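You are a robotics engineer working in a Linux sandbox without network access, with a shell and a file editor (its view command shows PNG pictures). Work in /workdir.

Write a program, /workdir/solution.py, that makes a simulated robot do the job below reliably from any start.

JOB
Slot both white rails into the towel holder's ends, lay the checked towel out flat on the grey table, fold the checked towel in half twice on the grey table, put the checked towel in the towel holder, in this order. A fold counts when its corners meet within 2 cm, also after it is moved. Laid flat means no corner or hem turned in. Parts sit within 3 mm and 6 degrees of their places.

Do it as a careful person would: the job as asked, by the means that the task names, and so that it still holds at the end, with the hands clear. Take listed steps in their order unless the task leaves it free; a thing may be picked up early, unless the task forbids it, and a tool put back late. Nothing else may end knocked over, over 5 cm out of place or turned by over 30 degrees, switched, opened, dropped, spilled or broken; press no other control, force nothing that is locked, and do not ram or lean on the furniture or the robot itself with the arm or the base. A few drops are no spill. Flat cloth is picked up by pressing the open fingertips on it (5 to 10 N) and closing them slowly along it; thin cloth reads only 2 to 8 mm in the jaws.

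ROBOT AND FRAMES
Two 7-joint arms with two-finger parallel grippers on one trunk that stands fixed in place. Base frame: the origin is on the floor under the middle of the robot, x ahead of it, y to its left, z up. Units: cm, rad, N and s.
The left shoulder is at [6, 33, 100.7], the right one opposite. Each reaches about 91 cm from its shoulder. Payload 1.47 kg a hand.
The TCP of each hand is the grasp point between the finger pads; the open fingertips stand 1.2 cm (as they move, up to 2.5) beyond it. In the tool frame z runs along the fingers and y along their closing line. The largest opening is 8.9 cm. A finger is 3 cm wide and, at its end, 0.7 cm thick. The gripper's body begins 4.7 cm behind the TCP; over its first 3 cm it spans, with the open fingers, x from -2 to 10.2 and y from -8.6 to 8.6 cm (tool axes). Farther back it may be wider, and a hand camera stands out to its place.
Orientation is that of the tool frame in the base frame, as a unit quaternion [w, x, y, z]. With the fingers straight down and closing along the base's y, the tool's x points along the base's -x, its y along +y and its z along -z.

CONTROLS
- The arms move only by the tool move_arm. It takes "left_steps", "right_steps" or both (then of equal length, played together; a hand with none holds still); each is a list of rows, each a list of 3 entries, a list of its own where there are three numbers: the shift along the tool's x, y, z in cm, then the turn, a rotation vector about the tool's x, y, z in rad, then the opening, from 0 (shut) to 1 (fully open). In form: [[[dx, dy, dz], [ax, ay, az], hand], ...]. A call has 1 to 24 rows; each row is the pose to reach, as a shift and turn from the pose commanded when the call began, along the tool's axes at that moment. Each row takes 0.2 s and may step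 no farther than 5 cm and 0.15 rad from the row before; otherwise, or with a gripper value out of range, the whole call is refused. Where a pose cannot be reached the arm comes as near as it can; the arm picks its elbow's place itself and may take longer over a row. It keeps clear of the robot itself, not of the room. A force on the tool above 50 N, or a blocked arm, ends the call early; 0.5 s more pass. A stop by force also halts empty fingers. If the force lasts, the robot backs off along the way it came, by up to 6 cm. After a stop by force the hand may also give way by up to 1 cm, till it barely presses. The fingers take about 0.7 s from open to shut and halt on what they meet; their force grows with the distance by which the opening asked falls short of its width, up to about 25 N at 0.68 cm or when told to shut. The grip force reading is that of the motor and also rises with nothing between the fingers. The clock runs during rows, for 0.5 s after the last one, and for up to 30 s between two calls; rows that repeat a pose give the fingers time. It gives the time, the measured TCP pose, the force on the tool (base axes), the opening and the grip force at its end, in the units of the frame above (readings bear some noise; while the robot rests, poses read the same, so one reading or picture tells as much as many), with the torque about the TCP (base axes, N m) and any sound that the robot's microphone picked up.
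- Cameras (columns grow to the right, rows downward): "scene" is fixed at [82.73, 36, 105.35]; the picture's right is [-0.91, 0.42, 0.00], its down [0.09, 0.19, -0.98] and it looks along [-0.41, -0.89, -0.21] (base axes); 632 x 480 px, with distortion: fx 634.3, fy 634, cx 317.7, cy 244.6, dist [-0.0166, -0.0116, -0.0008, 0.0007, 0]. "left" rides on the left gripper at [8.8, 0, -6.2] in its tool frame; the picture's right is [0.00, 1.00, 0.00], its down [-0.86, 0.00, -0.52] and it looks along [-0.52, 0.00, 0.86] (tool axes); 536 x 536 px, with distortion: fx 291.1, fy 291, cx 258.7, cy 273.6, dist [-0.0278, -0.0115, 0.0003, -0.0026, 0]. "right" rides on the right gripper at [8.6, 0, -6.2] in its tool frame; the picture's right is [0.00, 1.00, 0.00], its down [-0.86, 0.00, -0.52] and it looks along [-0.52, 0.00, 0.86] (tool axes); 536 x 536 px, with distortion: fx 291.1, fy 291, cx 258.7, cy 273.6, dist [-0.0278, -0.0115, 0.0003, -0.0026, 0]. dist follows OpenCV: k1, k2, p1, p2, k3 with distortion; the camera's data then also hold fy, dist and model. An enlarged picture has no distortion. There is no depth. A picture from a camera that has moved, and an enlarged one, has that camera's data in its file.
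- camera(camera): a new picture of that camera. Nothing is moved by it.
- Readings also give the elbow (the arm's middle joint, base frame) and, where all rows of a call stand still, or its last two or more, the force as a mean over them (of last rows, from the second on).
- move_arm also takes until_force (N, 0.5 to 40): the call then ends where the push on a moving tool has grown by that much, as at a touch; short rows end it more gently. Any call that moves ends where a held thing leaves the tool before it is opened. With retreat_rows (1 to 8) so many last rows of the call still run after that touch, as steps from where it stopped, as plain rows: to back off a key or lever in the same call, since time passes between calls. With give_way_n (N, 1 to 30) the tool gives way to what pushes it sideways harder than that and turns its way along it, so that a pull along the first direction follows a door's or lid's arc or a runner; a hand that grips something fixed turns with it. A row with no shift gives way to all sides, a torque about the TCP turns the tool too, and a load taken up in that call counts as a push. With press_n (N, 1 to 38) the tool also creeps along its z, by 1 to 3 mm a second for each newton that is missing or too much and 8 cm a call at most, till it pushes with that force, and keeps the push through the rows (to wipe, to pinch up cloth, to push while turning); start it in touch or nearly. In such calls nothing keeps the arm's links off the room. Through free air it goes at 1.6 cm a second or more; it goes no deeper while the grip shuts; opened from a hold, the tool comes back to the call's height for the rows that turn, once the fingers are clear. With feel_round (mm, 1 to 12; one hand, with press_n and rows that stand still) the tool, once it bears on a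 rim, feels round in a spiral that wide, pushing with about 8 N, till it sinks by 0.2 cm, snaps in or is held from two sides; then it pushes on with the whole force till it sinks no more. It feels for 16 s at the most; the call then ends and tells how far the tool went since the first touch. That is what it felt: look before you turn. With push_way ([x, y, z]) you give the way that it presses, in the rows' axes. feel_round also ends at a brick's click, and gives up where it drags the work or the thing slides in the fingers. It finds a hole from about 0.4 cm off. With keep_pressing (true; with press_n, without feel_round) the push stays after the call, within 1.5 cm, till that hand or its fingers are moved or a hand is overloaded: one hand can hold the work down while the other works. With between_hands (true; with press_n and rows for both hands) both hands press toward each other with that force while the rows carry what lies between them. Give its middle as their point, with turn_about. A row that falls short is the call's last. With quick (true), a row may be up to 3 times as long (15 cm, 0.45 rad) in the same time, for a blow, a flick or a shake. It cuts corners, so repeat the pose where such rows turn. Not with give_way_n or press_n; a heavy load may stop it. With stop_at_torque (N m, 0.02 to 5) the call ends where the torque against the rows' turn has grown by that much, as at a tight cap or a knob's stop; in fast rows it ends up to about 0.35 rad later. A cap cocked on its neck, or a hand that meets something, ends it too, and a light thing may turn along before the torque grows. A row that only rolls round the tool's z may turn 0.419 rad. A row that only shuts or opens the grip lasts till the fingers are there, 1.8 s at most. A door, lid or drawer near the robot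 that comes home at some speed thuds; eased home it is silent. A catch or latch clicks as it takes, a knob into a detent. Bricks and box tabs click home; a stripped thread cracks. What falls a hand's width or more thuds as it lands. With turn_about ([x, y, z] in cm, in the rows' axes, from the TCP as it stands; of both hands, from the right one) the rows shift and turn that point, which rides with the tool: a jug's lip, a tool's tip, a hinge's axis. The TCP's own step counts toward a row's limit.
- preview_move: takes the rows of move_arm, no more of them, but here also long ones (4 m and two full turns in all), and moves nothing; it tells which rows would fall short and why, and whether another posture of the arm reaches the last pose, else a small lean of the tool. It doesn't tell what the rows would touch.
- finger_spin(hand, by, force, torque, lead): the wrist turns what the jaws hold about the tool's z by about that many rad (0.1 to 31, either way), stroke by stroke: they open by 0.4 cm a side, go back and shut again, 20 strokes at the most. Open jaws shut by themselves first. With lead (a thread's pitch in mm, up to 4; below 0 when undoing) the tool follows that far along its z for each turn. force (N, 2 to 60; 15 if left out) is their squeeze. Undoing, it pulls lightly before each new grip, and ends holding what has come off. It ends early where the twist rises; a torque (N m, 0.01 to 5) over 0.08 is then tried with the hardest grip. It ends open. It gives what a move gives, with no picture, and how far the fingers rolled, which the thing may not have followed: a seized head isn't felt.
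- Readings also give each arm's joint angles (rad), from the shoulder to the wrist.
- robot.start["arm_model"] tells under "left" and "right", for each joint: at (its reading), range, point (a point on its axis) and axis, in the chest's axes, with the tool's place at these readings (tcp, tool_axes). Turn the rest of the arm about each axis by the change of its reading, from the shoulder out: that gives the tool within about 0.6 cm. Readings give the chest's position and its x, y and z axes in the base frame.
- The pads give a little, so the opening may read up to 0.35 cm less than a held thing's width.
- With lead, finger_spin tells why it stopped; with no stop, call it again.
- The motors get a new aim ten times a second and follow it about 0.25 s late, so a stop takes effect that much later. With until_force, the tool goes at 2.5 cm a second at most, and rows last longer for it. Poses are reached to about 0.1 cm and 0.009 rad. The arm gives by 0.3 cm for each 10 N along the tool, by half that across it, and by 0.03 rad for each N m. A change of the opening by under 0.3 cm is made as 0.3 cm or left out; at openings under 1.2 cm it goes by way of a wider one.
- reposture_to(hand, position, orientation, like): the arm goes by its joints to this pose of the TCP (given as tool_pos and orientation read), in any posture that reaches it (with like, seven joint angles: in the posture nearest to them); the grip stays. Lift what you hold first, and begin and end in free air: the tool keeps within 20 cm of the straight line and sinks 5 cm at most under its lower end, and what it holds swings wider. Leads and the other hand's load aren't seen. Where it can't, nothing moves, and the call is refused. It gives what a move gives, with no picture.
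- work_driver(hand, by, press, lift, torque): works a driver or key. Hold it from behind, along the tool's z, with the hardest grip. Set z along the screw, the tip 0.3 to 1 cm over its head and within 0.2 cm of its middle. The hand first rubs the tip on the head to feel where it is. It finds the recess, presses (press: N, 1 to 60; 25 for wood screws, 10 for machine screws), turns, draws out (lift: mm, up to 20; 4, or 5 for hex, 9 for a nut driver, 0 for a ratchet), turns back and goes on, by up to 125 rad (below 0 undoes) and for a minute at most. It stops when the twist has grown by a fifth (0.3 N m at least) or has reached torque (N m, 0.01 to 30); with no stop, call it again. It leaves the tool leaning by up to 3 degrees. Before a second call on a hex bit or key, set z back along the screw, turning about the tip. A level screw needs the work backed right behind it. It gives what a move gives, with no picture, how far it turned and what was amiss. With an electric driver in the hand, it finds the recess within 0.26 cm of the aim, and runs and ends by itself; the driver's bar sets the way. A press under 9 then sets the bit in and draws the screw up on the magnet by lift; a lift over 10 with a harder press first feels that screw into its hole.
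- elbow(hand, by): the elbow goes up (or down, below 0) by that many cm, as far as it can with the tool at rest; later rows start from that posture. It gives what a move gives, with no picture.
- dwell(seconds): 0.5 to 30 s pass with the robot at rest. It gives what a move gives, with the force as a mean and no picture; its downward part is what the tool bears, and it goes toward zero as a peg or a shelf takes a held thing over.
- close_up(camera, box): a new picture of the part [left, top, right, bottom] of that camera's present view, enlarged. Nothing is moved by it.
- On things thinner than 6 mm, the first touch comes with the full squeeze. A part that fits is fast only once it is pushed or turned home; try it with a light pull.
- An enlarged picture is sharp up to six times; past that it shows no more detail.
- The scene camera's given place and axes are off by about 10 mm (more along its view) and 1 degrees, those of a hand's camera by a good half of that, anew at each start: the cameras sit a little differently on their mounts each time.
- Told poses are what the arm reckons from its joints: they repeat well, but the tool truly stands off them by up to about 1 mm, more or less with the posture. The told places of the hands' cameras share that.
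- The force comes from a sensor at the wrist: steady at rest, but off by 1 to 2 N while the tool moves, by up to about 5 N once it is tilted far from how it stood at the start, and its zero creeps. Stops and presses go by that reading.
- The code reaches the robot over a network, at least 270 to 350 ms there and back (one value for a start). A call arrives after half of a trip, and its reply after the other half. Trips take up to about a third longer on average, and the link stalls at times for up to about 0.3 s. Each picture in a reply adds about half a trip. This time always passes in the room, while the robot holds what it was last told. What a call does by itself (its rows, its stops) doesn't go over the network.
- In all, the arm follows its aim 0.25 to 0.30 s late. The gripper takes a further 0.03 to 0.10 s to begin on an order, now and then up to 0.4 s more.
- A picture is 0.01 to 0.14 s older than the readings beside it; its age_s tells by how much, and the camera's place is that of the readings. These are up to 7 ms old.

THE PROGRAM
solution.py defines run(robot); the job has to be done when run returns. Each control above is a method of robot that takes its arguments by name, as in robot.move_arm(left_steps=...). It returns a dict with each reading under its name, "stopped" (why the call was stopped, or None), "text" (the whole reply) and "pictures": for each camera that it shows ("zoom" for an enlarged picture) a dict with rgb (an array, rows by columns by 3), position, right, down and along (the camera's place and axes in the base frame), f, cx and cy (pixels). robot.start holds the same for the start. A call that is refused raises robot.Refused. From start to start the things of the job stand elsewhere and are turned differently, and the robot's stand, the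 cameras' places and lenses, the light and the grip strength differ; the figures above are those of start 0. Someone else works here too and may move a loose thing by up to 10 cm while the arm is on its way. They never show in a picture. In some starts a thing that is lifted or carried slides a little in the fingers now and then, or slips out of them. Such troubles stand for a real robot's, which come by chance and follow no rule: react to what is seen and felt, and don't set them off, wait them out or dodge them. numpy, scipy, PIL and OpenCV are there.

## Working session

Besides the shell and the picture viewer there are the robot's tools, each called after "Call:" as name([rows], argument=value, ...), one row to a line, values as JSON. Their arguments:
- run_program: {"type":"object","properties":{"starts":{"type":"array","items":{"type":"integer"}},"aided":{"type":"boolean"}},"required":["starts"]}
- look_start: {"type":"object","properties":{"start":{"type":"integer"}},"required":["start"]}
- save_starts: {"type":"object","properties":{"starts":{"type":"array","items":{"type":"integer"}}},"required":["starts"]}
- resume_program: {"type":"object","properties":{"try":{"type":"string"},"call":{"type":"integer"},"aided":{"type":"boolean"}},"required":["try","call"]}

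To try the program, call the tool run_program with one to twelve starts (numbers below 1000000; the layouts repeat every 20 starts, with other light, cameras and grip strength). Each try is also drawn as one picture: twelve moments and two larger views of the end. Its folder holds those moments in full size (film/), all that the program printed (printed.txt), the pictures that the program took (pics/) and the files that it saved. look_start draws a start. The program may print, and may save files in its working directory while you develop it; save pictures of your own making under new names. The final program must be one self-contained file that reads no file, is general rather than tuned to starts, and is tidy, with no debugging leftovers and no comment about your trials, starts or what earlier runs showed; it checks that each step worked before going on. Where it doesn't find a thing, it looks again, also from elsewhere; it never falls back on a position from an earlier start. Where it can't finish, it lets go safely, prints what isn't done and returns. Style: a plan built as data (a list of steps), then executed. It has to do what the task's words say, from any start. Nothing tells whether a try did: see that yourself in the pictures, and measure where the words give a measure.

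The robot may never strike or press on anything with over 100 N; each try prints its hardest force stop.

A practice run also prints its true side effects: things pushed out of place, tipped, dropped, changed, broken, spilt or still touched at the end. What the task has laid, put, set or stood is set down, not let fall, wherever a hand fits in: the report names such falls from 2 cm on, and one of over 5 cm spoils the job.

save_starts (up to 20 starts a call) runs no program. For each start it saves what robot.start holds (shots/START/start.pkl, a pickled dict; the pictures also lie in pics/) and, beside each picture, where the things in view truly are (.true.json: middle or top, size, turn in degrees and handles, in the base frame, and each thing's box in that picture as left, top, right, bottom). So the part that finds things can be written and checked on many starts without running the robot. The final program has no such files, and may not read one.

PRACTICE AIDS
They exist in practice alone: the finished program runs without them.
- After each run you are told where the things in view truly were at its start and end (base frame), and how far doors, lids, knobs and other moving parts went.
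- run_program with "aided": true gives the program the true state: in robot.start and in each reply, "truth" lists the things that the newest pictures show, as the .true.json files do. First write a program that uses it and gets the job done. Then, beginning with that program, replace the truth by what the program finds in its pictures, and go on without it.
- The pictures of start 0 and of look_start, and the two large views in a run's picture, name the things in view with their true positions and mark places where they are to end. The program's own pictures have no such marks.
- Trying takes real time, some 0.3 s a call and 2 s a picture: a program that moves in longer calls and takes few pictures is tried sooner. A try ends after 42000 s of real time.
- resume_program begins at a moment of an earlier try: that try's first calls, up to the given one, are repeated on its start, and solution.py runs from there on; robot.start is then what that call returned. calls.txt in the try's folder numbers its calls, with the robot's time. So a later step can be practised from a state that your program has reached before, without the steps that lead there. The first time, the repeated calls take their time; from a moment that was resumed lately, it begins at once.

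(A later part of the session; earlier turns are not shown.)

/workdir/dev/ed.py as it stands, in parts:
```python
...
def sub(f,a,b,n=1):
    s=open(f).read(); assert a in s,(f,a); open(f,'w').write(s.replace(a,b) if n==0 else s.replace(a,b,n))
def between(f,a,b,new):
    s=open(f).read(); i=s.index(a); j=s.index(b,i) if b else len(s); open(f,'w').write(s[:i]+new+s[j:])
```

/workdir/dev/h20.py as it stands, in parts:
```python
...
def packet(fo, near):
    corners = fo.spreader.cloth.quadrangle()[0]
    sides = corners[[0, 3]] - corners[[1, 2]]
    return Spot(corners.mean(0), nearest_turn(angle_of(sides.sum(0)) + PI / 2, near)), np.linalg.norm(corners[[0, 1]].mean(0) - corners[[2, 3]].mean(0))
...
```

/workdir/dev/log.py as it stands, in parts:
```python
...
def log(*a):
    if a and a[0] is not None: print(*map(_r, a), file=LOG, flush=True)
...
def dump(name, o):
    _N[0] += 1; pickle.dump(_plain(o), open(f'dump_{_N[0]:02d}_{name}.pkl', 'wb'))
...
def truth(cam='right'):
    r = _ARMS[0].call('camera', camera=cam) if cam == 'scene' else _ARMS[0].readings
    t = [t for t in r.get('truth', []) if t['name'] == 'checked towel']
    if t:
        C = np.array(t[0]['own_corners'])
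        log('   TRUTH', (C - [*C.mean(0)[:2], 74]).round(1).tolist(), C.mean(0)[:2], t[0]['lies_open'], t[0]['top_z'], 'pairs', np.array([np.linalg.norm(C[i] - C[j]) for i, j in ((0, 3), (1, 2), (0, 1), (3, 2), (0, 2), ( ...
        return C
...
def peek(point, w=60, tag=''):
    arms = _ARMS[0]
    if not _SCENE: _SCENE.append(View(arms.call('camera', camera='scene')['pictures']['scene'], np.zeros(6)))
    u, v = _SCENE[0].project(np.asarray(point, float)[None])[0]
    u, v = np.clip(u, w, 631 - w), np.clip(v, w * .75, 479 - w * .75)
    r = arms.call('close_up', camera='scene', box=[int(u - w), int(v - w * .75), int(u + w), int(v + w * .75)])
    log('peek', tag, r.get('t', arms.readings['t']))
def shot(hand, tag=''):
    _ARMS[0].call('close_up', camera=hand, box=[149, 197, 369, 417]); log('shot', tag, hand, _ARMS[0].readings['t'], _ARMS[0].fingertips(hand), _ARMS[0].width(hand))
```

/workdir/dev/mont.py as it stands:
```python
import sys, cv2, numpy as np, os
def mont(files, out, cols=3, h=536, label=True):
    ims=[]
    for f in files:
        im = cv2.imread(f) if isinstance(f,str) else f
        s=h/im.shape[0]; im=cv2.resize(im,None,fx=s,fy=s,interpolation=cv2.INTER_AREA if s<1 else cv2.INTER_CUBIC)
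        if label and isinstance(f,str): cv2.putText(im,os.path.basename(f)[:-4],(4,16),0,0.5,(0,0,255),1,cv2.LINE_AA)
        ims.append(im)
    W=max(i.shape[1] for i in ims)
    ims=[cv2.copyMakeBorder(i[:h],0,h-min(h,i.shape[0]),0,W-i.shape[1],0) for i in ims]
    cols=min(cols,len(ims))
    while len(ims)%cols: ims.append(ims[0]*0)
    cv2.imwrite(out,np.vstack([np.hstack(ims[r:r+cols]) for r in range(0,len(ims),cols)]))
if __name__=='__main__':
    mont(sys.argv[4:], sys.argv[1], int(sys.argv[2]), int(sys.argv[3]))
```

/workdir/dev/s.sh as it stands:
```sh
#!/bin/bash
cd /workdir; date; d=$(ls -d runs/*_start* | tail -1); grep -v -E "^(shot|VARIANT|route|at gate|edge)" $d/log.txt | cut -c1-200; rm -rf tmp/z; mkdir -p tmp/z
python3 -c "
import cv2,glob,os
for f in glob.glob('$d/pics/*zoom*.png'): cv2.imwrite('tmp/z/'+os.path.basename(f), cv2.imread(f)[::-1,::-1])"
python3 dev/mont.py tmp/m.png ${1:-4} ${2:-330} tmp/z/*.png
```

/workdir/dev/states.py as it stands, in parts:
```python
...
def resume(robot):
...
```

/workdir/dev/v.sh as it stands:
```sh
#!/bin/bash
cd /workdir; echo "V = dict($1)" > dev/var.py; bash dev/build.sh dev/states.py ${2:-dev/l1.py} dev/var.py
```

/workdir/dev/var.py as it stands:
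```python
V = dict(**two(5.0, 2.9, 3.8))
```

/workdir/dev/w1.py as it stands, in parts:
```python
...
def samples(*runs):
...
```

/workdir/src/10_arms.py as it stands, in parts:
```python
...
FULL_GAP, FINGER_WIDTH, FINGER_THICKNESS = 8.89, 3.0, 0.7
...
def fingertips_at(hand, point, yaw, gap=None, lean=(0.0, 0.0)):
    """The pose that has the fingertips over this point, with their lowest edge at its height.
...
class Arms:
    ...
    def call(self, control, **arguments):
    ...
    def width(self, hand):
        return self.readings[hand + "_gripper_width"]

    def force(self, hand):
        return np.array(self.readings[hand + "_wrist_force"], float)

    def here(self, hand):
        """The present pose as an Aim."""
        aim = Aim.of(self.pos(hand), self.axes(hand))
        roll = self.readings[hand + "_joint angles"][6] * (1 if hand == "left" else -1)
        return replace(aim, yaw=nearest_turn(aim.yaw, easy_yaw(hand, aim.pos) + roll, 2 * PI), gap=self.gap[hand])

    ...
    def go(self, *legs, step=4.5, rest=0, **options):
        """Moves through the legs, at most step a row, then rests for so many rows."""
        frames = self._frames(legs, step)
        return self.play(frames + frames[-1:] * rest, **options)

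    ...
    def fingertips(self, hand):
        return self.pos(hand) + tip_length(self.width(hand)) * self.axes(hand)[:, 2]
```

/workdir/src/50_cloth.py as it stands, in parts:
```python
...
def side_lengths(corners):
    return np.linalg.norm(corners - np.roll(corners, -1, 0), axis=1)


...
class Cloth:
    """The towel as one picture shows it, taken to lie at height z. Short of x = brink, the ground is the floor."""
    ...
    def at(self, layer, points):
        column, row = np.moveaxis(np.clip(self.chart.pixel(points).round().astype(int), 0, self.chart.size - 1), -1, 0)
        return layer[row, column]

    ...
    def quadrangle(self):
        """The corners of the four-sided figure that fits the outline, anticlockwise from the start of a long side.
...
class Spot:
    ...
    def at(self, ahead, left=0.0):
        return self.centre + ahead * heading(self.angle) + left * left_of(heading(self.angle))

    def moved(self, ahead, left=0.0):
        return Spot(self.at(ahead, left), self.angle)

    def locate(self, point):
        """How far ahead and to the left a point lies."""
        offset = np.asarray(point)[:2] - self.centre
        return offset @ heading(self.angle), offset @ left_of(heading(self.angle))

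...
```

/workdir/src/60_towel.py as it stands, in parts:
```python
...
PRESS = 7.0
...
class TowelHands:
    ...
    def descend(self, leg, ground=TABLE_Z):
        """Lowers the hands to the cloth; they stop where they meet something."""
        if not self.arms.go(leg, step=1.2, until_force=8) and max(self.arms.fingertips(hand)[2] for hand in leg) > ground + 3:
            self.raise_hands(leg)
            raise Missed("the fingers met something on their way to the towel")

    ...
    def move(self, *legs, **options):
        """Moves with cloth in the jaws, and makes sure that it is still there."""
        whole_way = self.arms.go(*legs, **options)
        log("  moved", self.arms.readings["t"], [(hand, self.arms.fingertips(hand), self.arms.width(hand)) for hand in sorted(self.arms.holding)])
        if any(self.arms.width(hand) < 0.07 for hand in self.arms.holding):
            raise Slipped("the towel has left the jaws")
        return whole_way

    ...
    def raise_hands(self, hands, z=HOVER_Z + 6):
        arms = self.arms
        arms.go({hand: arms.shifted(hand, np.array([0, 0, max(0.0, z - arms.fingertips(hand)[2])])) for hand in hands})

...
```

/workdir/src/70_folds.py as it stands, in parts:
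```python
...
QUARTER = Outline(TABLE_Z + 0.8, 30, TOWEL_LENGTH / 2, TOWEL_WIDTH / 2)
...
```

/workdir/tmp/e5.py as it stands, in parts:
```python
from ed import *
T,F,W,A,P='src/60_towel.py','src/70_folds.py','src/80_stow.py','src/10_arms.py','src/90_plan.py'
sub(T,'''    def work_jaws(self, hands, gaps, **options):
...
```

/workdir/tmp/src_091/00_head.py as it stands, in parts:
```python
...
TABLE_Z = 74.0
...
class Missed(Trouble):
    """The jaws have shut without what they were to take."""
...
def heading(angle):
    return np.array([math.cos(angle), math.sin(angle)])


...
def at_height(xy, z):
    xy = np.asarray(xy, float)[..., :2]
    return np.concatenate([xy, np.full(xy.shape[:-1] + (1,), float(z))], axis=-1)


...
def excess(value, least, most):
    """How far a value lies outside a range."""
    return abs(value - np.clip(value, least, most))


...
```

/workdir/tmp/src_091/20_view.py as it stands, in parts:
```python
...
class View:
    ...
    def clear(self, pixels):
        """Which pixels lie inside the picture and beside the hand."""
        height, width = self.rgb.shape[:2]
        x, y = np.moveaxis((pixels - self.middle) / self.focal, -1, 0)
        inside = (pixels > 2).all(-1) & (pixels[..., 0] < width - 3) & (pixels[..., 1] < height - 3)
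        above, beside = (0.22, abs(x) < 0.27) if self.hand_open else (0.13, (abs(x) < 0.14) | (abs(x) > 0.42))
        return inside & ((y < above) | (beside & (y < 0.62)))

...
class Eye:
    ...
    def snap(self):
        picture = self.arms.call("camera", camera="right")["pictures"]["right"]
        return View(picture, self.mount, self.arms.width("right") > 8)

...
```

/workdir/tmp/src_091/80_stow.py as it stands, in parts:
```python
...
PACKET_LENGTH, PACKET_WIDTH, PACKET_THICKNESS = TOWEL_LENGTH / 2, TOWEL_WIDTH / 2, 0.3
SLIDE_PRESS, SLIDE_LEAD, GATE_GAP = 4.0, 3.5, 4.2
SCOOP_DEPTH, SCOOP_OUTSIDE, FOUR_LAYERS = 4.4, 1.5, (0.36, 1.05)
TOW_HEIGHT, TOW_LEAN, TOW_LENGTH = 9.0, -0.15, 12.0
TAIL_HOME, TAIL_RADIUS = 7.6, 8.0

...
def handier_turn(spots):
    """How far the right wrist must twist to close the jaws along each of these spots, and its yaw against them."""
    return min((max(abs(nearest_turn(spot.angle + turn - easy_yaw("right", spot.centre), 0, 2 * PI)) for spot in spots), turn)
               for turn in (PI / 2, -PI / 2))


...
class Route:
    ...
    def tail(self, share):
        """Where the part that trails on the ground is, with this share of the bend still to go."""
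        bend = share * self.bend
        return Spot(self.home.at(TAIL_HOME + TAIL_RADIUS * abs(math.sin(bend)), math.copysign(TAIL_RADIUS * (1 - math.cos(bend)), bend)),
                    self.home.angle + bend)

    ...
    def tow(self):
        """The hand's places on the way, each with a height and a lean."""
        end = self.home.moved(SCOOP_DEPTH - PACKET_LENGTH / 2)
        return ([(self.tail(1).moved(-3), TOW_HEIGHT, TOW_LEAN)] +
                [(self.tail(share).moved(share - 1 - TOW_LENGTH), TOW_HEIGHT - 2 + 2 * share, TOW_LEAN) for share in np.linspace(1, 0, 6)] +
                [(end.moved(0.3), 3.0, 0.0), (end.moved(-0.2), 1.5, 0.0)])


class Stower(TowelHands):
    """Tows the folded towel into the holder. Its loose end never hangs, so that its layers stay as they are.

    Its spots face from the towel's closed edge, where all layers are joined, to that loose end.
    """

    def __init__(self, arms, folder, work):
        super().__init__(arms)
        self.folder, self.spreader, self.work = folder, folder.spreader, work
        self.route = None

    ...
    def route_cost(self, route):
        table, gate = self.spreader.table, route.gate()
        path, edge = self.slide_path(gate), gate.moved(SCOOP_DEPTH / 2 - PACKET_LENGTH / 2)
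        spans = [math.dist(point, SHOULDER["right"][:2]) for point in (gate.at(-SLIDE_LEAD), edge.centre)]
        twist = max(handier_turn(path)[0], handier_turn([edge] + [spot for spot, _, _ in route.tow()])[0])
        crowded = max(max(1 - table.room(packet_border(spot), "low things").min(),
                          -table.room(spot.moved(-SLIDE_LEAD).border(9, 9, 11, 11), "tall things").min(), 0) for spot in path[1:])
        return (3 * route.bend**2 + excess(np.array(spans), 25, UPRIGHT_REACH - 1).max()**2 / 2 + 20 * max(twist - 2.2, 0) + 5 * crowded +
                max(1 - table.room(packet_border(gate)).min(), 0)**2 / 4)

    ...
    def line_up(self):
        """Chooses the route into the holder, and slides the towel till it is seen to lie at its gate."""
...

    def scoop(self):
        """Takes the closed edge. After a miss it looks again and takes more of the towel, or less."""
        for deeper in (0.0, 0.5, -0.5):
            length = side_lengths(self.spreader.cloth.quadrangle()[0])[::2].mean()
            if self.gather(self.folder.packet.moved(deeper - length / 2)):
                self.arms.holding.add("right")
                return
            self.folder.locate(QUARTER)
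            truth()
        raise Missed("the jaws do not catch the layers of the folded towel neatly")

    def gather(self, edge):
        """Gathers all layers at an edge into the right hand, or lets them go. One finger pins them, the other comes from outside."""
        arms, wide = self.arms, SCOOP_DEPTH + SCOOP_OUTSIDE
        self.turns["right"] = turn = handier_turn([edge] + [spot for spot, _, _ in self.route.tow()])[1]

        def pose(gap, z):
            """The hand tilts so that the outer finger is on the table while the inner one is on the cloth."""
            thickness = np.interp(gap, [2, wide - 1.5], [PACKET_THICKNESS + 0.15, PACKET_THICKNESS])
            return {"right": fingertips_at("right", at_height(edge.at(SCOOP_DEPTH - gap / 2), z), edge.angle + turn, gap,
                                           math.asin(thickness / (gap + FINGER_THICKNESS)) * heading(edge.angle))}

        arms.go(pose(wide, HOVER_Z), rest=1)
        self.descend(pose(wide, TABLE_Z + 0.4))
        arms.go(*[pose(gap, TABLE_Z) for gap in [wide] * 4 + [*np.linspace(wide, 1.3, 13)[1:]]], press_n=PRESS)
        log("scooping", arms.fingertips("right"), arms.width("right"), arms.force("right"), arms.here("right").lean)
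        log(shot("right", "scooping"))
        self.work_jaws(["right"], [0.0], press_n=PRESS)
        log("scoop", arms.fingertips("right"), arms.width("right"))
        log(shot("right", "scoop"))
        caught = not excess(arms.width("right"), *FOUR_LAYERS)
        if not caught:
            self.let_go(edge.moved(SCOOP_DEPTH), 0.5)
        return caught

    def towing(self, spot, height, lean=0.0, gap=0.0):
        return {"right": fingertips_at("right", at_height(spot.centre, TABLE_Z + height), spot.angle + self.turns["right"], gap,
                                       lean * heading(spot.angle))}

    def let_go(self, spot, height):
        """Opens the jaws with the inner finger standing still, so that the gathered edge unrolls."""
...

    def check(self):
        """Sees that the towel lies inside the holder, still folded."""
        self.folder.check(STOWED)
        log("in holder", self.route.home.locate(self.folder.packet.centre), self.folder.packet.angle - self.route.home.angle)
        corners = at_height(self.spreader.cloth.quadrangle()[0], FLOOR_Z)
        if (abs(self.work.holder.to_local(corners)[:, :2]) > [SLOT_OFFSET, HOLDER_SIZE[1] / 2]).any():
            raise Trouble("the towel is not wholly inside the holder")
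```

View /workdir/tmp/m.png

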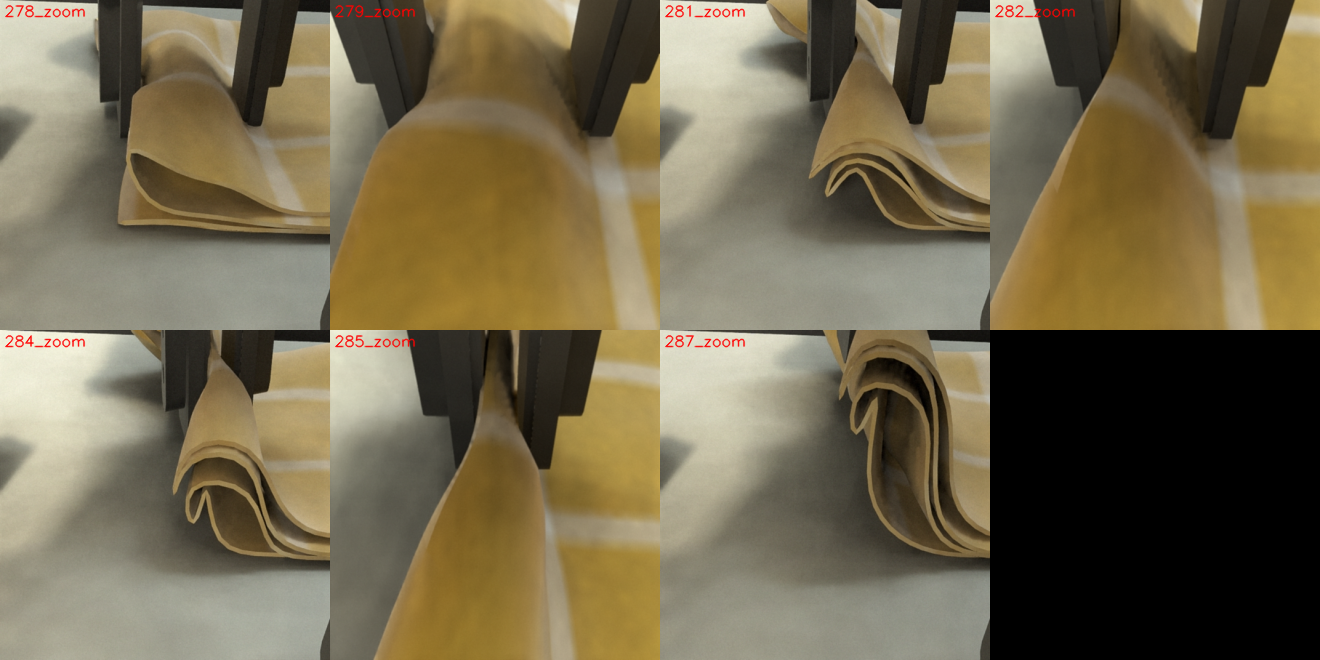

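```bash
cd /workdir; cat dev/ed.py; PYTHONPATH=dev python3 - <<'EOF'
from ed import *
f='80_stow.py'
import os
f = f if not os.path.exists('src/'+f) or 'src' in open('dev/ed.py').read() else 'src/'+f
sub(f,"""SCOOP_DEPTH, SCOOP_OUTSIDE, FOUR_LAYERS = 4.4, 1.5, (0.36, 1.05)
TOW_HEIGHT, TOW_LEAN, TOW_LENGTH = 9.0, -0.15, 12.0
""","""SCOOP_OUTSIDE, ARCH_FOOT, GRIP_DEPTH, PIN_DEPTH, ALL_LAYERS = 1.5, 2.9, 3.8, 5.0, (0.42, 1.1)
TOW_HEIGHT, TOW_LEAN, TOW_LENGTH = 13.0, -0.15, 8.0
""")
between(f,"""        end = self.home.moved(SCOOP_DEPTH""","""

class Stower""","""        end = self.home.moved(GRIP_DEPTH - PACKET_LENGTH / 2)
        return ([(self.tail(1), TOW_HEIGHT, TOW_LEAN)] +
                [(self.tail(1 - done).moved(-TOW_LENGTH - 1.5 * done), TOW_HEIGHT - 1.5 * done, TOW_LEAN) for done in np.linspace(0, 1, 6)] +
                [(end.moved(1.6), 6.5, TOW_LEAN), (end.moved(0.1), 3.0, 0.0), (end.moved(-0.2), 1.7, 0.0)])
""")
between(f,"""    def scoop(self):""","""    def check(self):""",'''    def scoop(self):
        """Takes the closed edge. After a miss it looks again and takes more of the towel, or less."""
        for deeper in (0.0, 0.5, -0.5):
            length = side_lengths(self.spreader.cloth.quadrangle()[0])[::2].mean()
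            if self.gather(self.folder.packet.moved(deeper - length / 2)):
                self.arms.holding.add("right")
                return
            self.folder.locate(QUARTER)
            truth()
        raise Missed("the jaws do not catch the layers of the folded towel neatly")

    def gather(self, edge):
        """Gathers all layers at an edge into the right hand, or lets them go.

        One finger pins them while the other pushes them up into an arch from outside. The jaws then rise, and shut on that arch.
        """
        arms = self.arms
        self.turns["right"] = handier_turn([edge] + [spot for spot, _, _ in self.route.tow()])[1]

        def pose(outer, inner, height):
            """The hand tilts so that the outer finger is on the table while the inner one is on the cloth."""
            tilt = PACKET_THICKNESS / (PIN_DEPTH - min(outer, ARCH_FOOT) + FINGER_THICKNESS)
            return self.towing(edge.moved((outer + inner) / 2), height, tilt, inner - outer)

        arms.go(pose(-SCOOP_OUTSIDE, PIN_DEPTH, 9), rest=1)
        self.descend(pose(-SCOOP_OUTSIDE, PIN_DEPTH, 0.4))
        arms.go(*[pose(outer, PIN_DEPTH, 0) for outer in [-SCOOP_OUTSIDE] * 3 + [*np.linspace(-SCOOP_OUTSIDE, ARCH_FOOT, 11)]], press_n=PRESS)
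        log("scooping", arms.fingertips("right"), arms.width("right"), arms.force("right"), arms.here("right").lean)
        log(shot("right", "scooping"))
        arms.go(*[pose(ARCH_FOOT, PIN_DEPTH, 0.8)] * 2, *[pose(GRIP_DEPTH - half, GRIP_DEPTH + half, 0.75) for half in (0.7, 0.0)], rest=1)
        log("scoop", arms.fingertips("right"), arms.width("right"))
        arms.go(self.towing(edge.moved(GRIP_DEPTH - 0.3), 2.5), step=1, rest=1)
        log(shot("right", "scoop"))
        caught = not excess(arms.width("right"), *ALL_LAYERS)
        if not caught:
            self.let_go(edge.moved(GRIP_DEPTH), 0.7)
        return caught

    def towing(self, spot, height, lean=0.0, gap=0.0):
        return {"right": fingertips_at("right", at_height(spot.centre, TABLE_Z + height), spot.angle + self.turns["right"], gap,
                                       lean * heading(spot.angle))}

    def let_go(self, spot, height):
        """Opens the jaws with the inner finger standing still, so that the gathered edge unrolls."""
        self.arms.holding.clear()
        self.arms.go(self.towing(spot, height), *[self.towing(spot.moved(0.5 - gap / 2), height, gap=gap) for gap in np.linspace(1.3, 4.8, 6)], rest=2)
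        self.raise_hands(["right"])

    def tow(self):
        grip, path = self.folder.packet.moved(GRIP_DEPTH - PACKET_LENGTH / 2), self.route.tow()
        self.move(self.towing(grip.moved(-3), TOW_HEIGHT - 2, TOW_LEAN), step=1.5, rest=1)
        truth('scene')
        self.move(*[self.towing(*place) for place in path[:2]], step=1.5)
        truth('scene')
        self.move(*[self.towing(*place) for place in path[2:]], step=1.4, rest=1)
        log("stow force", self.arms.force("right"))
        truth('scene')
        self.let_go(*path[-1][:2])
        self.spreader.where, self.folder.packet = self.route.home.centre, self.route.home

''')
EOF
cat > dev/l5.py <<'EOF'
def run(robot):
    n, plan, arms, eye, work, sp, fo, so = resume(robot)
    log('VARIANT', V); globals().update(V.get('g', {}))
    sp.cloth = Cloth(eye.snap(), sp.where, sp.table.edge, QUARTER.ground); truth()
    so.line_up()
    length = side_lengths(sp.cloth.quadrangle()[0])[::2].mean()
    if not so.gather(fo.packet.moved(V.get('deeper', 0) - length / 2)): return
    arms.holding.add('right')
    grip, path = fo.packet.moved(GRIP_DEPTH - PACKET_LENGTH / 2), so.route.tow()
    def see(): truth('scene'); peek(at_height(so.route.home.at(7), TABLE_Z + 5), 125)
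    so.move(so.towing(grip.moved(-3), TOW_HEIGHT - 2, TOW_LEAN), step=1.5, rest=1); truth('scene')
    for part in (path[:1], path[1:2], path[2:5], path[5:7], path[7:8], path[8:]):
        so.move(*[so.towing(*place) for place in part], step=1.5); see()
    log("stow force", arms.force("right"))
    so.let_go(*path[-1][:2]); see()
    sp.where, fo.packet = so.route.home.centre, so.route.home
    try: so.check()
    except Trouble as t: log('TROUBLE', t)
    arms.call('close_up', camera='right', box=[60, 0, 460, 400])
EOF
bash dev/v.sh "deeper=-.7" dev/l5.py; python3 dev/undef.py
```

```text
import os
os.chdir('/workdir')
def sub(f,a,b,n=1):
    s=open(f).read(); assert a in s,(f,a); open(f,'w').write(s.replace(a,b) if n==0 else s.replace(a,b,n))
def between(f,a,b,new):
    s=open(f).read(); i=s.index(a); j=s.index(b,i) if b else len(s); open(f,'w').write(s[:i]+new+s[j:])
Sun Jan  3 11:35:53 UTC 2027
undefined {'SCOOP_DEPTH'}
unused {'own'}
unknown attrs set()
```

```bash
cd /workdir; sed -i 's/gate.moved(SCOOP_DEPTH \/ 2/gate.moved(GRIP_DEPTH \/ 2/' src/80_stow.py; bash dev/v.sh "deeper=-.7" dev/l5.py; python3 dev/undef.py
```

```text
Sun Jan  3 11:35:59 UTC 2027
undefined set()
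unused {'own'}
unknown attrs set()
```

Call:
resume_program(try="094_start319", call=225, aided=true)

```text
start 319: the program ran to its end; ended at 663 s after 36 calls; force stops 0; side effects: none; picture: runs/101_start319/film.png
truly, at the start (base frame, cm): towel holder middle [47.1, -39.7, 76.5], turned -130.0 degrees; white rail middle [49.4, -36.9, 76.9], turned -40.0 degrees; white rail middle [44.8, -42.5, 76.9], turned -40.0 degrees; checked towel middle [51.0, -5.2, 76.3], its own corners [[41.2, -6.8, 74.1], [47.9, -14.6, 74.9], [64.2, 3.3, 74.1], [45.2, -8.6, 78.7]], 18% lying open; grey table top [63.5, -18.0, 74.0], turned 90.0 degrees; towel holder top [47.1, -39.7, 74.8], turned -130.0 degrees; laundry tub middle [58.5, 35.0, 78.2], turned -79.0 degrees
truly, at the end (base frame, cm): towel holder middle [46.8, -40.1, 76.5], turned -130.0 degrees; white rail middle [34.8, -30.2, 76.9], turned 50.0 degrees; white rail middle [58.8, -50.0, 76.9], turned 51.0 degrees; checked towel middle [46.8, -39.6, 75.2], its own corners [[44.2, -26.3, 75.4], [43.3, -26.2, 74.9], [44.6, -25.7, 75.0], [45.1, -26.1, 75.3]], 27% lying open; grey table top [63.5, -18.0, 74.0], turned 90.0 degrees; towel holder top [46.8, -40.1, 74.8], turned -130.0 degrees; laundry tub middle [58.5, 35.0, 78.2], turned -79.0 degrees
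```

```bash
cd /workdir; sed -i 's/\[::-1,::-1\]/[::${3:--1},::${3:--1}]/' dev/s.sh; bash dev/s.sh 4 300 1
```

```text
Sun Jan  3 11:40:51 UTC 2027
   TRUTH [[-0.1, 0.2, 0.6], [-0.9, 0.1, 0.1], [0.4, 0.4, 0.1], [0.6, -0.5, 0.4]] [41.25  7.45] 0.27 75.9 pairs [1.1 1.2 0.9 1.  0.7 1.6]
scooping [ 35.85 -13.57  74.31] 2.04 [ 0.3 -1.5  5.9] [-0.01  0.1 ]
scoop [ 35.61 -13.63  74.59] 0.52
  moved 632.1 [['right', array([ 36.03, -16.13,  85.12]), 0.48]]
   TRUTH [[-0.2, 0.1, 0.6], [-0.9, 0.2, 0.1], [0.3, 0.4, 0.1], [0.6, -0.6, 0.4]] [43.15 -1.65] 0.17 89.0 pairs [1.  1.2 0.9 1.  0.8 1.7]
  moved 635.4 [['right', array([ 37.98, -30.4 ,  87.16]), 0.48]]
   TRUTH [[-0.2, 0.1, 0.6], [-0.8, -0.1, 0.1], [0.3, 0.3, 0.3], [0.6, -0.4, 0.8]] [ 43.67 -14.12] 0.17 90.9 pairs [1.  1.2 0.8 0.9 0.6 1.6]
peek  635.4
  moved 639.1 [['right', array([ 38.99, -38.32,  87.06]), 0.48]]
   TRUTH [[-0.1, 0.1, 5.6], [-0.8, 0.1, 4.1], [0.2, 0.3, 5.2], [0.5, -0.4, 5.7]] [ 41.15 -19.38] 0.19 91.0 pairs [0.8 1.5 1.7 0.9 0.5 2.1]
peek  639.1
  moved 642.2 [['right', array([ 44.2 , -41.11,  86.25]), 0.48]]
   TRUTH [[-0.1, -0.1, 1.5], [-1.0, 0.1, 0.9], [0.4, 0.3, 1.0], [0.8, -0.2, 1.3]] [ 44.92 -26.27] 0.16 89.8 pairs [0.9 1.4 1.1 0.7 0.8 1.9]
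peek  642.2
  moved 644.9 [['right', array([ 48.11, -41.45,  85.54]), 0.48]]
   TRUTH [[-0.1, -0.2, 1.5], [-1.0, -0.1, 0.9], [0.3, 0.3, 1.0], [0.8, -0.1, 1.3]] [ 44.4  -25.83] 0.18 89.2 pairs [0.9 1.4 1.1 0.7 0.8 1.8]
peek  644.9
  moved 647.8 [['right', array([ 51.72, -44.35,  80.68]), 0.48]]
   TRUTH [[-0.0, -0.2, 1.4], [-1.0, -0.1, 0.9], [0.3, 0.4, 1.0], [0.9, -0.1, 1.3]] [ 44.35 -26.1 ] 0.22 84.2 pairs [0.9 1.4 1.1 0.8 0.8 1.9]
peek  647.8
  moved 650.5 [['right', array([ 53.05, -45.49,  75.72]), 0.48]]
   TRUTH [[-0.1, -0.2, 1.4], [-1.0, -0.1, 0.9], [0.3, 0.4, 1.0], [0.8, -0.0, 1.3]] [ 44.3  -26.08] 0.24 79.9 pairs [0.9 1.4 1.  0.7 0.8 1.8]
peek  650.5
stow force [ 0.2 -0.1  0.6]
   TRUTH [[-0.1, -0.2, 1.4], [-1.0, -0.1, 0.9], [0.3, 0.4, 1.0], [0.8, -0.0, 1.3]] [ 44.3  -26.08] 0.27 76.9 pairs [0.9 1.4 1.  0.7 0.8 1.8]
peek  655.8
cloth [ 47.39 -40.1 ] 410.93 [0.4, 0.4, 0.5, 0.5]
folded [24.31 17.92 22.66 16.68] 0.84 [24.61, 17.8] [ 61.8  -42.4   44.56 -25.25  33.22 -39.13  50.08 -54.26]
   TRUTH [[-0.1, -0.2, 1.4], [-1.0, -0.1, 0.9], [0.3, 0.4, 1.0], [0.8, -0.0, 1.3]] [ 44.3  -26.08] 0.27 76.9 pairs [0.9 1.4 1.  0.7 0.8 1.8]
in holder [-0.53, -0.48] -0.07
```

View /workdir/tmp/m.png

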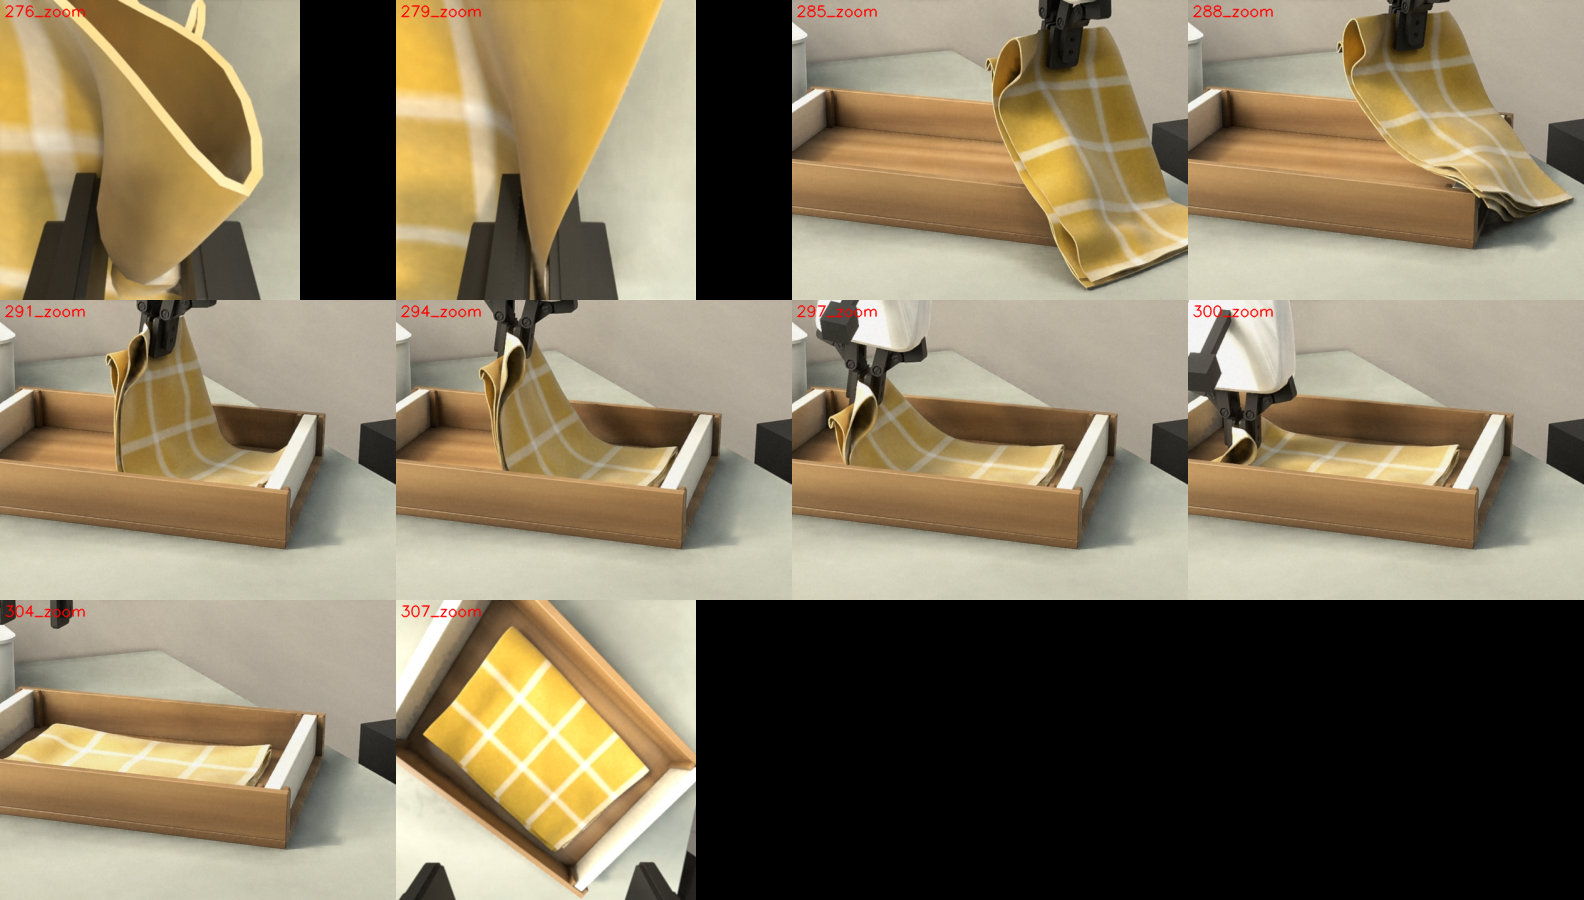

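```bash
cd /workdir
sed -n 1,135p src/50_cloth.py; sed -n 1,50p src/20_view.py; cat dev/w1.py dev/kit.py; sed -n 1,25p dev/p1.py
```

```text
# ---------------------------------------------------------------- seeing the towel and the free table

TOWEL_LENGTH, TOWEL_WIDTH = 47.2, 33.2
CLOTH_Z = TABLE_Z + 0.2
OUTLINE_STEP = 0.15
TRUE_CORNER = 1.5


def is_yellow(tones):
    return (tones[..., 1] > 0.38) & (tones[..., 1] > 1.9 * tones[..., 0])


def fit_line(points):
    """A point on the line through the points, its direction from the first to the last, and their scatter."""
    middle = points.mean(0)
    _, spread, ways = np.linalg.svd(points - middle, full_matrices=False)
    return middle, ways[0] * math.copysign(1.0, ways[0] @ (points[-1] - points[0])), spread[1] / math.sqrt(len(points))


def crossing(one, other):
    """Where two lines, each a point and a direction, meet."""
    return one[0] + one[1] * ((other[0] - one[0]) @ left_of(other[1])) / (one[1] @ left_of(other[1]) + 1e-9)


def side_lengths(corners):
    return np.linalg.norm(corners - np.roll(corners, -1, 0), axis=1)


@dataclass
class Corner:
    """A pointed place of the towel's outline; its edges lead anticlockwise and clockwise from the tip.

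    The lower the flaw, the more it looks like a true corner that lies flat.
    """
    tip: np.ndarray
    edges: np.ndarray
    flaw: float

    @property
    def inward(self):
        return unit(self.edges.sum(0))


class Cloth:
    """The towel as one picture shows it, taken to lie at height z. Short of x = brink, the ground is the floor."""

    def __init__(self, view, near, brink, z=CLOTH_Z):
        self.chart = chart = Chart(near, 42, 0.14)
        self.tones, seen = chart.draw(view, z)
        self.yellow = is_yellow(self.tones) & seen
        warmth = ndimage.gaussian_filter(self.tones[..., 0] + self.tones[..., 1], 0.7)
        light, share = (ndimage.gaussian_filter(layer, 7) for layer in (self.tones[..., 2] * self.yellow, 1.0 * self.yellow))
        striped = ((warmth > 0.13) & (self.tones[..., 0] < 0.18) & ((self.tones[..., 2] + 0.25) * share > light) &
                   chart.grown(self.yellow, 1.2) & seen & (chart.points[..., 0] > brink + 1))
        mask = (striped | self.yellow) & (warmth > cv2.dilate(warmth, chart.disc(0.3)) / 2)
        patches = chart.patches(chart.tidy(mask, 0.55, 0.15), 25)
        if not patches:
            raise Trouble("the towel is not in sight")
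        self.mask = ndimage.binary_fill_holes(patches[0])
        self.area = self.mask.sum() * chart.cell**2
        self.centre = chart.points[self.mask].mean(0)
        self.unseen = chart.grown(~seen, 0.8)
        self.cut_at = chart.points[self.mask & self.unseen]
        self.outline = self._trace()

    def _trace(self):
        """Evenly spaced points round the towel, anticlockwise."""
        contour = max(cv2.findContours(self.mask.astype(np.uint8), cv2.RETR_EXTERNAL, cv2.CHAIN_APPROX_NONE)[0], key=len)
        points = ndimage.gaussian_filter1d(self.chart.place(contour[:, 0]), 1.2, axis=0, mode="wrap")
        if cv2.contourArea(points.astype(np.float32), oriented=True) < 0:
            points = points[::-1]
        run = np.concatenate([[0], np.cumsum(np.linalg.norm(np.diff(points, axis=0), axis=1))])
        return np.stack([np.interp(np.arange(0, run[-1], OUTLINE_STEP), run, column) for column in points.T], axis=1)

    def at(self, layer, points):
        column, row = np.moveaxis(np.clip(self.chart.pixel(points).round().astype(int), 0, self.chart.size - 1), -1, 0)
        return layer[row, column]

    def corners(self):
        """The pointed places of the outline, the most corner-like first."""
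        span = round(2.5 / OUTLINE_STEP)
        before, after = self.outline - np.roll(self.outline, span, 0), np.roll(self.outline, -span, 0) - self.outline
        turns = np.arctan2(before[:, 0] * after[:, 1] - before[:, 1] * after[:, 0], (before * after).sum(1))
        peaks = np.flatnonzero((turns > 0.7) & (turns == ndimage.maximum_filter1d(turns, 2 * span, mode="wrap")))
        return sorted((self._corner(k) for k in peaks if not self.at(self.unseen, self.outline[k])),
                      key=lambda corner: corner.flaw)

    def _corner(self, index):
        """A true corner is square and sharp, and holds one plain, evenly lit check with a stripe on each side."""
        steps = np.arange(round(0.7 / OUTLINE_STEP), round(5.5 / OUTLINE_STEP))
        lines = [fit_line(self.outline.take(index + side * steps, axis=0, mode="wrap")) for side in (1, -1)]
        edges, tip = np.array([line[1] for line in lines]), self.outline[index]
        bluntness = np.linalg.norm(crossing(*lines) - tip)
        if bluntness < 1.2:
            tip = crossing(*lines)
        grid = tip + np.moveaxis(np.meshgrid(*[np.arange(1.2, 6.7, 0.2)] * 2, indexing="ij"), 0, -1) @ edges
        yellow, light = self.at(self.yellow, grid), self.at(self.tones[..., 2], grid)
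        flaws = [abs(edges[0] @ edges[1]) / 0.4, max(line[2] for line in lines) / 0.3, bluntness / 1.5,
                 (1 - yellow[:12, :12].mean()) / 0.2, light[:12, :12].std() / 0.15,
                 yellow[12:, :12].mean(1).min(), yellow[:12, 12:].mean(0).min()]
        return Corner(tip, edges, float(np.linalg.norm(flaws)))

    def tip_toward(self, way):
        """The most corner-like place at the end of the towel that reaches farthest this way."""
        tip = self.outline[np.argmax(self.outline @ way)]
        for corner in self.corners():
            if (tip - corner.tip) @ way < (6 if corner.flaw < TRUE_CORNER else 1.5):
                return corner
        around = self.chart.points[self.mask]
        inward = angle_of(around[np.linalg.norm(around - tip, axis=1) < 6].mean(0) - tip)
        return Corner(tip, np.array([heading(inward - PI / 4), heading(inward + PI / 4)]), 3.0)

    def side_line(self, start, way, length):
        """The line that fits the outline beside a stretch from start along way, and how far the outline covers that."""
        offsets = self.outline - start
        along = offsets @ way
        near = np.flatnonzero((along > 1) & (along < length) & (abs(offsets @ left_of(way)) < 0.7 + 0.12 * along))
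        if len(near) < 10:
            return (start, way, math.inf), 0.0
        return fit_line(self.outline[near[np.argsort(along[near])]]), len(near) * OUTLINE_STEP

    def hem_toward(self, way):
        """The middle of a hem that lies open this way, facing outward, or None. Its corners may be turned in a little."""
        for corner, side in itertools.product(self.corners(), (1, -1)):
            along = corner.edges[0 if side > 0 else 1]
            if corner.flaw > TRUE_CORNER + 1 or side * left_of(along) @ way > -0.75:
                continue
            (point, along, scatter), covered = self.side_line(corner.tip, along, TOWEL_WIDTH - 6)
            outward = -side * left_of(along)
            start = point + along * ((corner.tip - point) @ along)
            band = (self.outline[abs((self.outline - start) @ outward + 4) < 4] - start) @ along
            first = max(band.min(), -2) if corner.flaw > 1 else 0
            log("hem?", corner.tip, corner.flaw, scatter, covered, band.max() - first)
            if scatter < 0.75 and covered > TOWEL_WIDTH - 12 and -3.5 < band.max() - first - TOWEL_WIDTH < 1.5:
                return Spot(start + along * (first + TOWEL_WIDTH / 2), angle_of(outward))
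# ---------------------------------------------------------------- pictures

LENS = np.array([8.6, 0.0, -6.4])
CLEAR_TILT = 0.27
CLEAR_WAY = np.array([-math.sin(CLEAR_TILT), 0.0, math.cos(CLEAR_TILT)])


def tone(colours):
    red, green, blue = np.moveaxis(np.log(colours + 4.0), -1, 0)
    return np.stack([red - green, green - blue, green], axis=-1)


class View:
    """A picture of a hand camera. mount (a turn and a shift in the camera's axes) corrects its stated place."""

    def __init__(self, picture, mount, hand_open=True):
        self.hand_open = hand_open
        self.rgb = np.asarray(picture["rgb"])
        self.mount = mount
        self.stated_place = np.array(picture["position"], float)
        self.stated_axes = np.array([picture["right"], picture["down"], picture["along"]], float).T
        self.focal = np.array([picture["f"], picture.get("fy", picture["f"])], float)
        self.middle = np.array([picture["cx"], picture["cy"]], float)
        self.dist = np.array(picture.get("dist", np.zeros(5)), float)
        tones = tone(self.rgb[:int(self.middle[1]):4, ::4].astype(np.float32)).reshape(-1, 3)
        pale = tones[(tones[:, 0] < 0.13) & (abs(tones[:, 1] - 0.1) < 0.17) & (tones[:, 2] > 4.4)]
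        self.table_tone = np.median(pale if len(pale) else tones, axis=0)

    def pose(self, mount=None):
        mount = self.mount if mount is None else mount
        return (self.stated_place + self.stated_axes @ mount[3:],
                self.stated_axes @ Rotation.from_rotvec(mount[:3]).as_matrix())

    def project(self, points, mount=None):
        place, axes = self.pose(mount)
        local = (points - place) @ axes
        x, y = np.moveaxis(np.clip(local[..., :2] / np.maximum(local[..., 2:], 1e-3), -1.3, 1.3), -1, 0)
        k1, k2, p1, p2, k3 = self.dist
        r2 = x * x + y * y
        scale = 1 + r2 * (k1 + r2 * (k2 + r2 * k3))
        bent = np.stack([x * scale + 2 * p1 * x * y + p2 * (r2 + 2 * x * x),
                         y * scale + p1 * (r2 + 2 * y * y) + 2 * p2 * x * y], axis=-1)
        return bent * self.focal + self.middle

    def clear(self, pixels):
        """Which pixels lie inside the picture and beside the hand."""
        height, width = self.rgb.shape[:2]
        x, y = np.moveaxis((pixels - self.middle) / self.focal, -1, 0)
        inside = (pixels > 2).all(-1) & (pixels[..., 0] < width - 3) & (pixels[..., 1] < height - 3)
        above, beside = (0.22, abs(x) < 0.27) if self.hand_open else (0.13, (abs(x) < 0.14) | (abs(x) > 0.42))
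"""packet checks with their true corners"""
from kit import *
from p1 import rect
import re
def samples(*runs):
    for d in sorted(sum([glob.glob(f'/workdir/runs/{a}*') for a in runs],[])):
        try: L=open(d+'/log.txt').read().splitlines()
        except: continue
        packs=sorted(glob.glob(d+'/dump_*_packet.pkl'),key=lambda f:int(f.split('_')[-2]))
        P=[undump(f) for f in packs]
        step=''; used=0
        for i,l in enumerate(L):
            if l.startswith('STEP'): step=l
            if l.startswith('folded') and i+1<len(L) and 'pairs' in L[i+1]:
                v=np.array([float(x) for x in re.findall(r'-?\d+\.\d*|inf',l)][7:15]).reshape(4,2)
                k=next((k for k in range(used,len(P)) if np.linalg.norm(P[k].centre-v.mean(0))<0.02),None)
                if k is None: continue
                used=k+1
                t=[float(x) for x in re.findall(r'-?\d+\.\d*',L[i+1])]
                C=np.array(t[:12]).reshape(4,3)+[t[12],t[13],74]
                n=int(packs[k].split('_')[-2])
                kind='c1' if 'first' in step else 'c2' if 'second' in step else 'c3' if 'lies folded' in step else 'sl'
                yield dict(run=d[14:],kind=kind,C=C,packet=P[k],file=f'{d}/dump_{n-1:02d}_cloth.pkl',quad=v,spread=max(t[-6:]) if kind!='c1' else max(t[-6:-4]))
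if __name__=='__main__':
    kinds=sys.argv[1].split(','); ims=[]
    for s in samples(*sys.argv[2:]):
        if s['kind'] not in kinds: continue
        p,C=s['packet'],s['C']; view=undump(s['file'])[0]
        loc=np.array([[*p.locate(c),c[2]-74] for c in C]); o=np.argsort(-loc[:,2])
        print(s['run'],s['kind'],s['spread'],'  '.join('%d:(%5.1f %5.1f %3.1f)'%(k,*loc[k]) for k in range(4)))
        z=75.4 if s['kind']=='c3' else 74.6; cell=.075
        im=np.ascontiguousarray(rect(view,p,z,15,11,cell)[...,::-1])
        for k in range(4):
            q=view.on_plane(view.project(C[k][None]),z)[0] if hasattr(view,'on_plane') else C[k]
            a,b=p.locate(q); cv2.circle(im,(int((a+15)/cell),int((11-b)/cell)),2,[(0,0,255),(255,0,0),(255,255,0),(255,0,255)][k],-1)
        cv2.putText(im,f"{s['run'][-3:]} {s['kind']} {s['spread']}",(4,14),0,.5,(0,0,255),1,cv2.LINE_AA); ims.append(im)
    while len(ims)%5: ims.append(ims[0]*0)
    cv2.imwrite('/workdir/tmp/m.png',np.vstack([np.hstack(ims[k:k+5]) for k in range(0,len(ims),5)]))
import os, sys, glob, json, pickle, importlib.util, types, time
sys.path.insert(0, '/workdir/dev')
import numpy as np, cv2
from tools import load
from mont import mont
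from lay import things
S = types.ModuleType('S'); sys.modules['S'] = S
exec(compile(''.join(open(f).read() for f in sorted(glob.glob('/workdir/src/*.py'))), 'src', 'exec'), S.__dict__)
def sdir(s): return f'/workdir/runs/023_start{s}' if s < 9 else f'/workdir/runs/024_start{s}'
def views(d, mount=None, cam='right'):
    mount = np.zeros(6) if mount is None else mount
    return [S.View(load(f), mount) for f in sorted(glob.glob(d + f'/pics/*_{cam}.png')) if '/000_' not in f]
np.set_printoptions(precision=2, suppress=True, linewidth=170)
def _r(a): return round(float(a), 2) if isinstance(a, float) else [_r(b) for b in a] if isinstance(a, (list, tuple)) else a
S.log = lambda *a: print(*map(_r, a)); S.dump = lambda *a: None
def undump(f):
    def un(o):
        if isinstance(o, list): return [un(b) for b in o]
        if isinstance(o, dict) and '_class' in o:
            x = object.__new__(getattr(S, o.pop('_class'))); x.__dict__.update(o); return x
        return o
    return un(pickle.load(open(f, 'rb')))
from kit import *
def rect(view, spot, z, l, w, cell=.05):
    a, b = np.meshgrid(np.arange(-l, l, cell), np.arange(w, -w, -cell))
    pts = spot.centre + a[..., None] * S.heading(spot.angle) + b[..., None] * S.left_of(S.heading(spot.angle))
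    return view.colours(view.project(S.at_height(pts, z))).astype(np.uint8)
if __name__ == '__main__':
    d = '/workdir/runs/081_start250/'
    ims = []
    v, w = undump(d + 'dump_11_cloth.pkl'); c = S.Cloth(v, w, 0); q = c.quadrangle()[0]
    ims.append(rect(v, S.Spot(q.mean(0), S.angle_of(q[0] - q[1])), 74.15, 26, 19, .075))
    for k, z in ((15, 74.6), (17, 74.6), (19, 75.5)):
        v, w = undump(d + f'dump_{k}_cloth.pkl'); p = undump(d + f'dump_{k+1}_packet.pkl')
        ims.append(rect(v, p, z, 14, 10.2, .0404))
    ims = [cv2.resize(i, (694, 506)) for i in ims]
    cv2.imwrite('/workdir/tmp/m.png', np.vstack([np.hstack(ims[:2]), np.hstack(ims[2:])])[..., ::-1])
```

```bash
cd /workdir; sed -n 136,165p src/50_cloth.py; sed -n 50,74p src/20_view.py; cd dev; python3 - <<'EOF'
from w1 import *
import collections
A=list(samples('078','08','09'))
print(collections.Counter((s['kind'], 'good' if s['spread']<=2 else 'bad') for s in A))
pickle.dump([{k:(v if k!='packet' else (v.centre,v.angle)) for k,v in s.items()} for s in A],open('/workdir/tmp/samples.pkl','wb'))
EOF
```

```text
        return None

    def gap_to(self, point):
        return np.linalg.norm(self.outline - point, axis=1).min()

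    def quadrangle(self):
        """The corners of the four-sided figure that fits the outline, anticlockwise from the start of a long side.

        Also gives how far the outline strays from that figure.
        """
        corners = rectangle(*self.chart.box_round(self.mask))
        for _ in range(3):
            lines = []
            for start, end in zip(corners, np.roll(corners, -1, 0)):
                along = (self.outline - start) @ unit(end - start)
                aside = abs((self.outline - start) @ left_of(unit(end - start)))
                near = (along > 1.5) & (along < np.linalg.norm(end - start) - 1.5) & (aside < 4)
                if near.sum() < 10:
                    return corners, math.inf
                lines.append(fit_line(self.outline[near]))
            corners = np.array([crossing(lines[k - 1], lines[k]) for k in range(4)])
        border = np.concatenate([np.linspace(start, end, 40) for start, end in zip(corners, np.roll(corners, -1, 0))])
        gaps = np.linalg.norm(border[:, None] - self.outline, axis=2)
        return corners, max(gaps.min(1).max(), gaps.min(0).max() - 0.3)


@dataclass
class Spot:
    """A place on the table with a direction that counts as ahead."""
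    centre: np.ndarray
        above, beside = (0.22, abs(x) < 0.27) if self.hand_open else (0.13, (abs(x) < 0.14) | (abs(x) > 0.42))
        return inside & ((y < above) | (beside & (y < 0.62)))

    def colours(self, pixels):
        pixels = pixels.astype(np.float32)
        return cv2.remap(self.rgb.astype(np.float32), pixels[..., 0], pixels[..., 1], cv2.INTER_LINEAR,
                         borderMode=cv2.BORDER_REPLICATE)

    def tones(self, points):
        """Redness, yellowness and lightness against the table at a grid of points, and which are in view."""
        pixels = self.project(points)
        return tone(self.colours(pixels)) - self.table_tone, self.clear(pixels)


class Eye:
    """The right hand's camera."""

    def __init__(self, arms):
        self.arms = arms
        self.mount = np.zeros(6)

    def snap(self):
        picture = self.arms.call("camera", camera="right")["pictures"]["right"]
        return View(picture, self.mount, self.arms.width("right") > 8)

Counter({('c1', 'good'): 48, ('c2', 'good'): 23, ('sl', 'good'): 18, ('c3', 'bad'): 18, ('c2', 'bad'): 15, ('c1', 'bad'): 12, ('c3', 'good'): 10, ('sl', 'bad'): 7})
```

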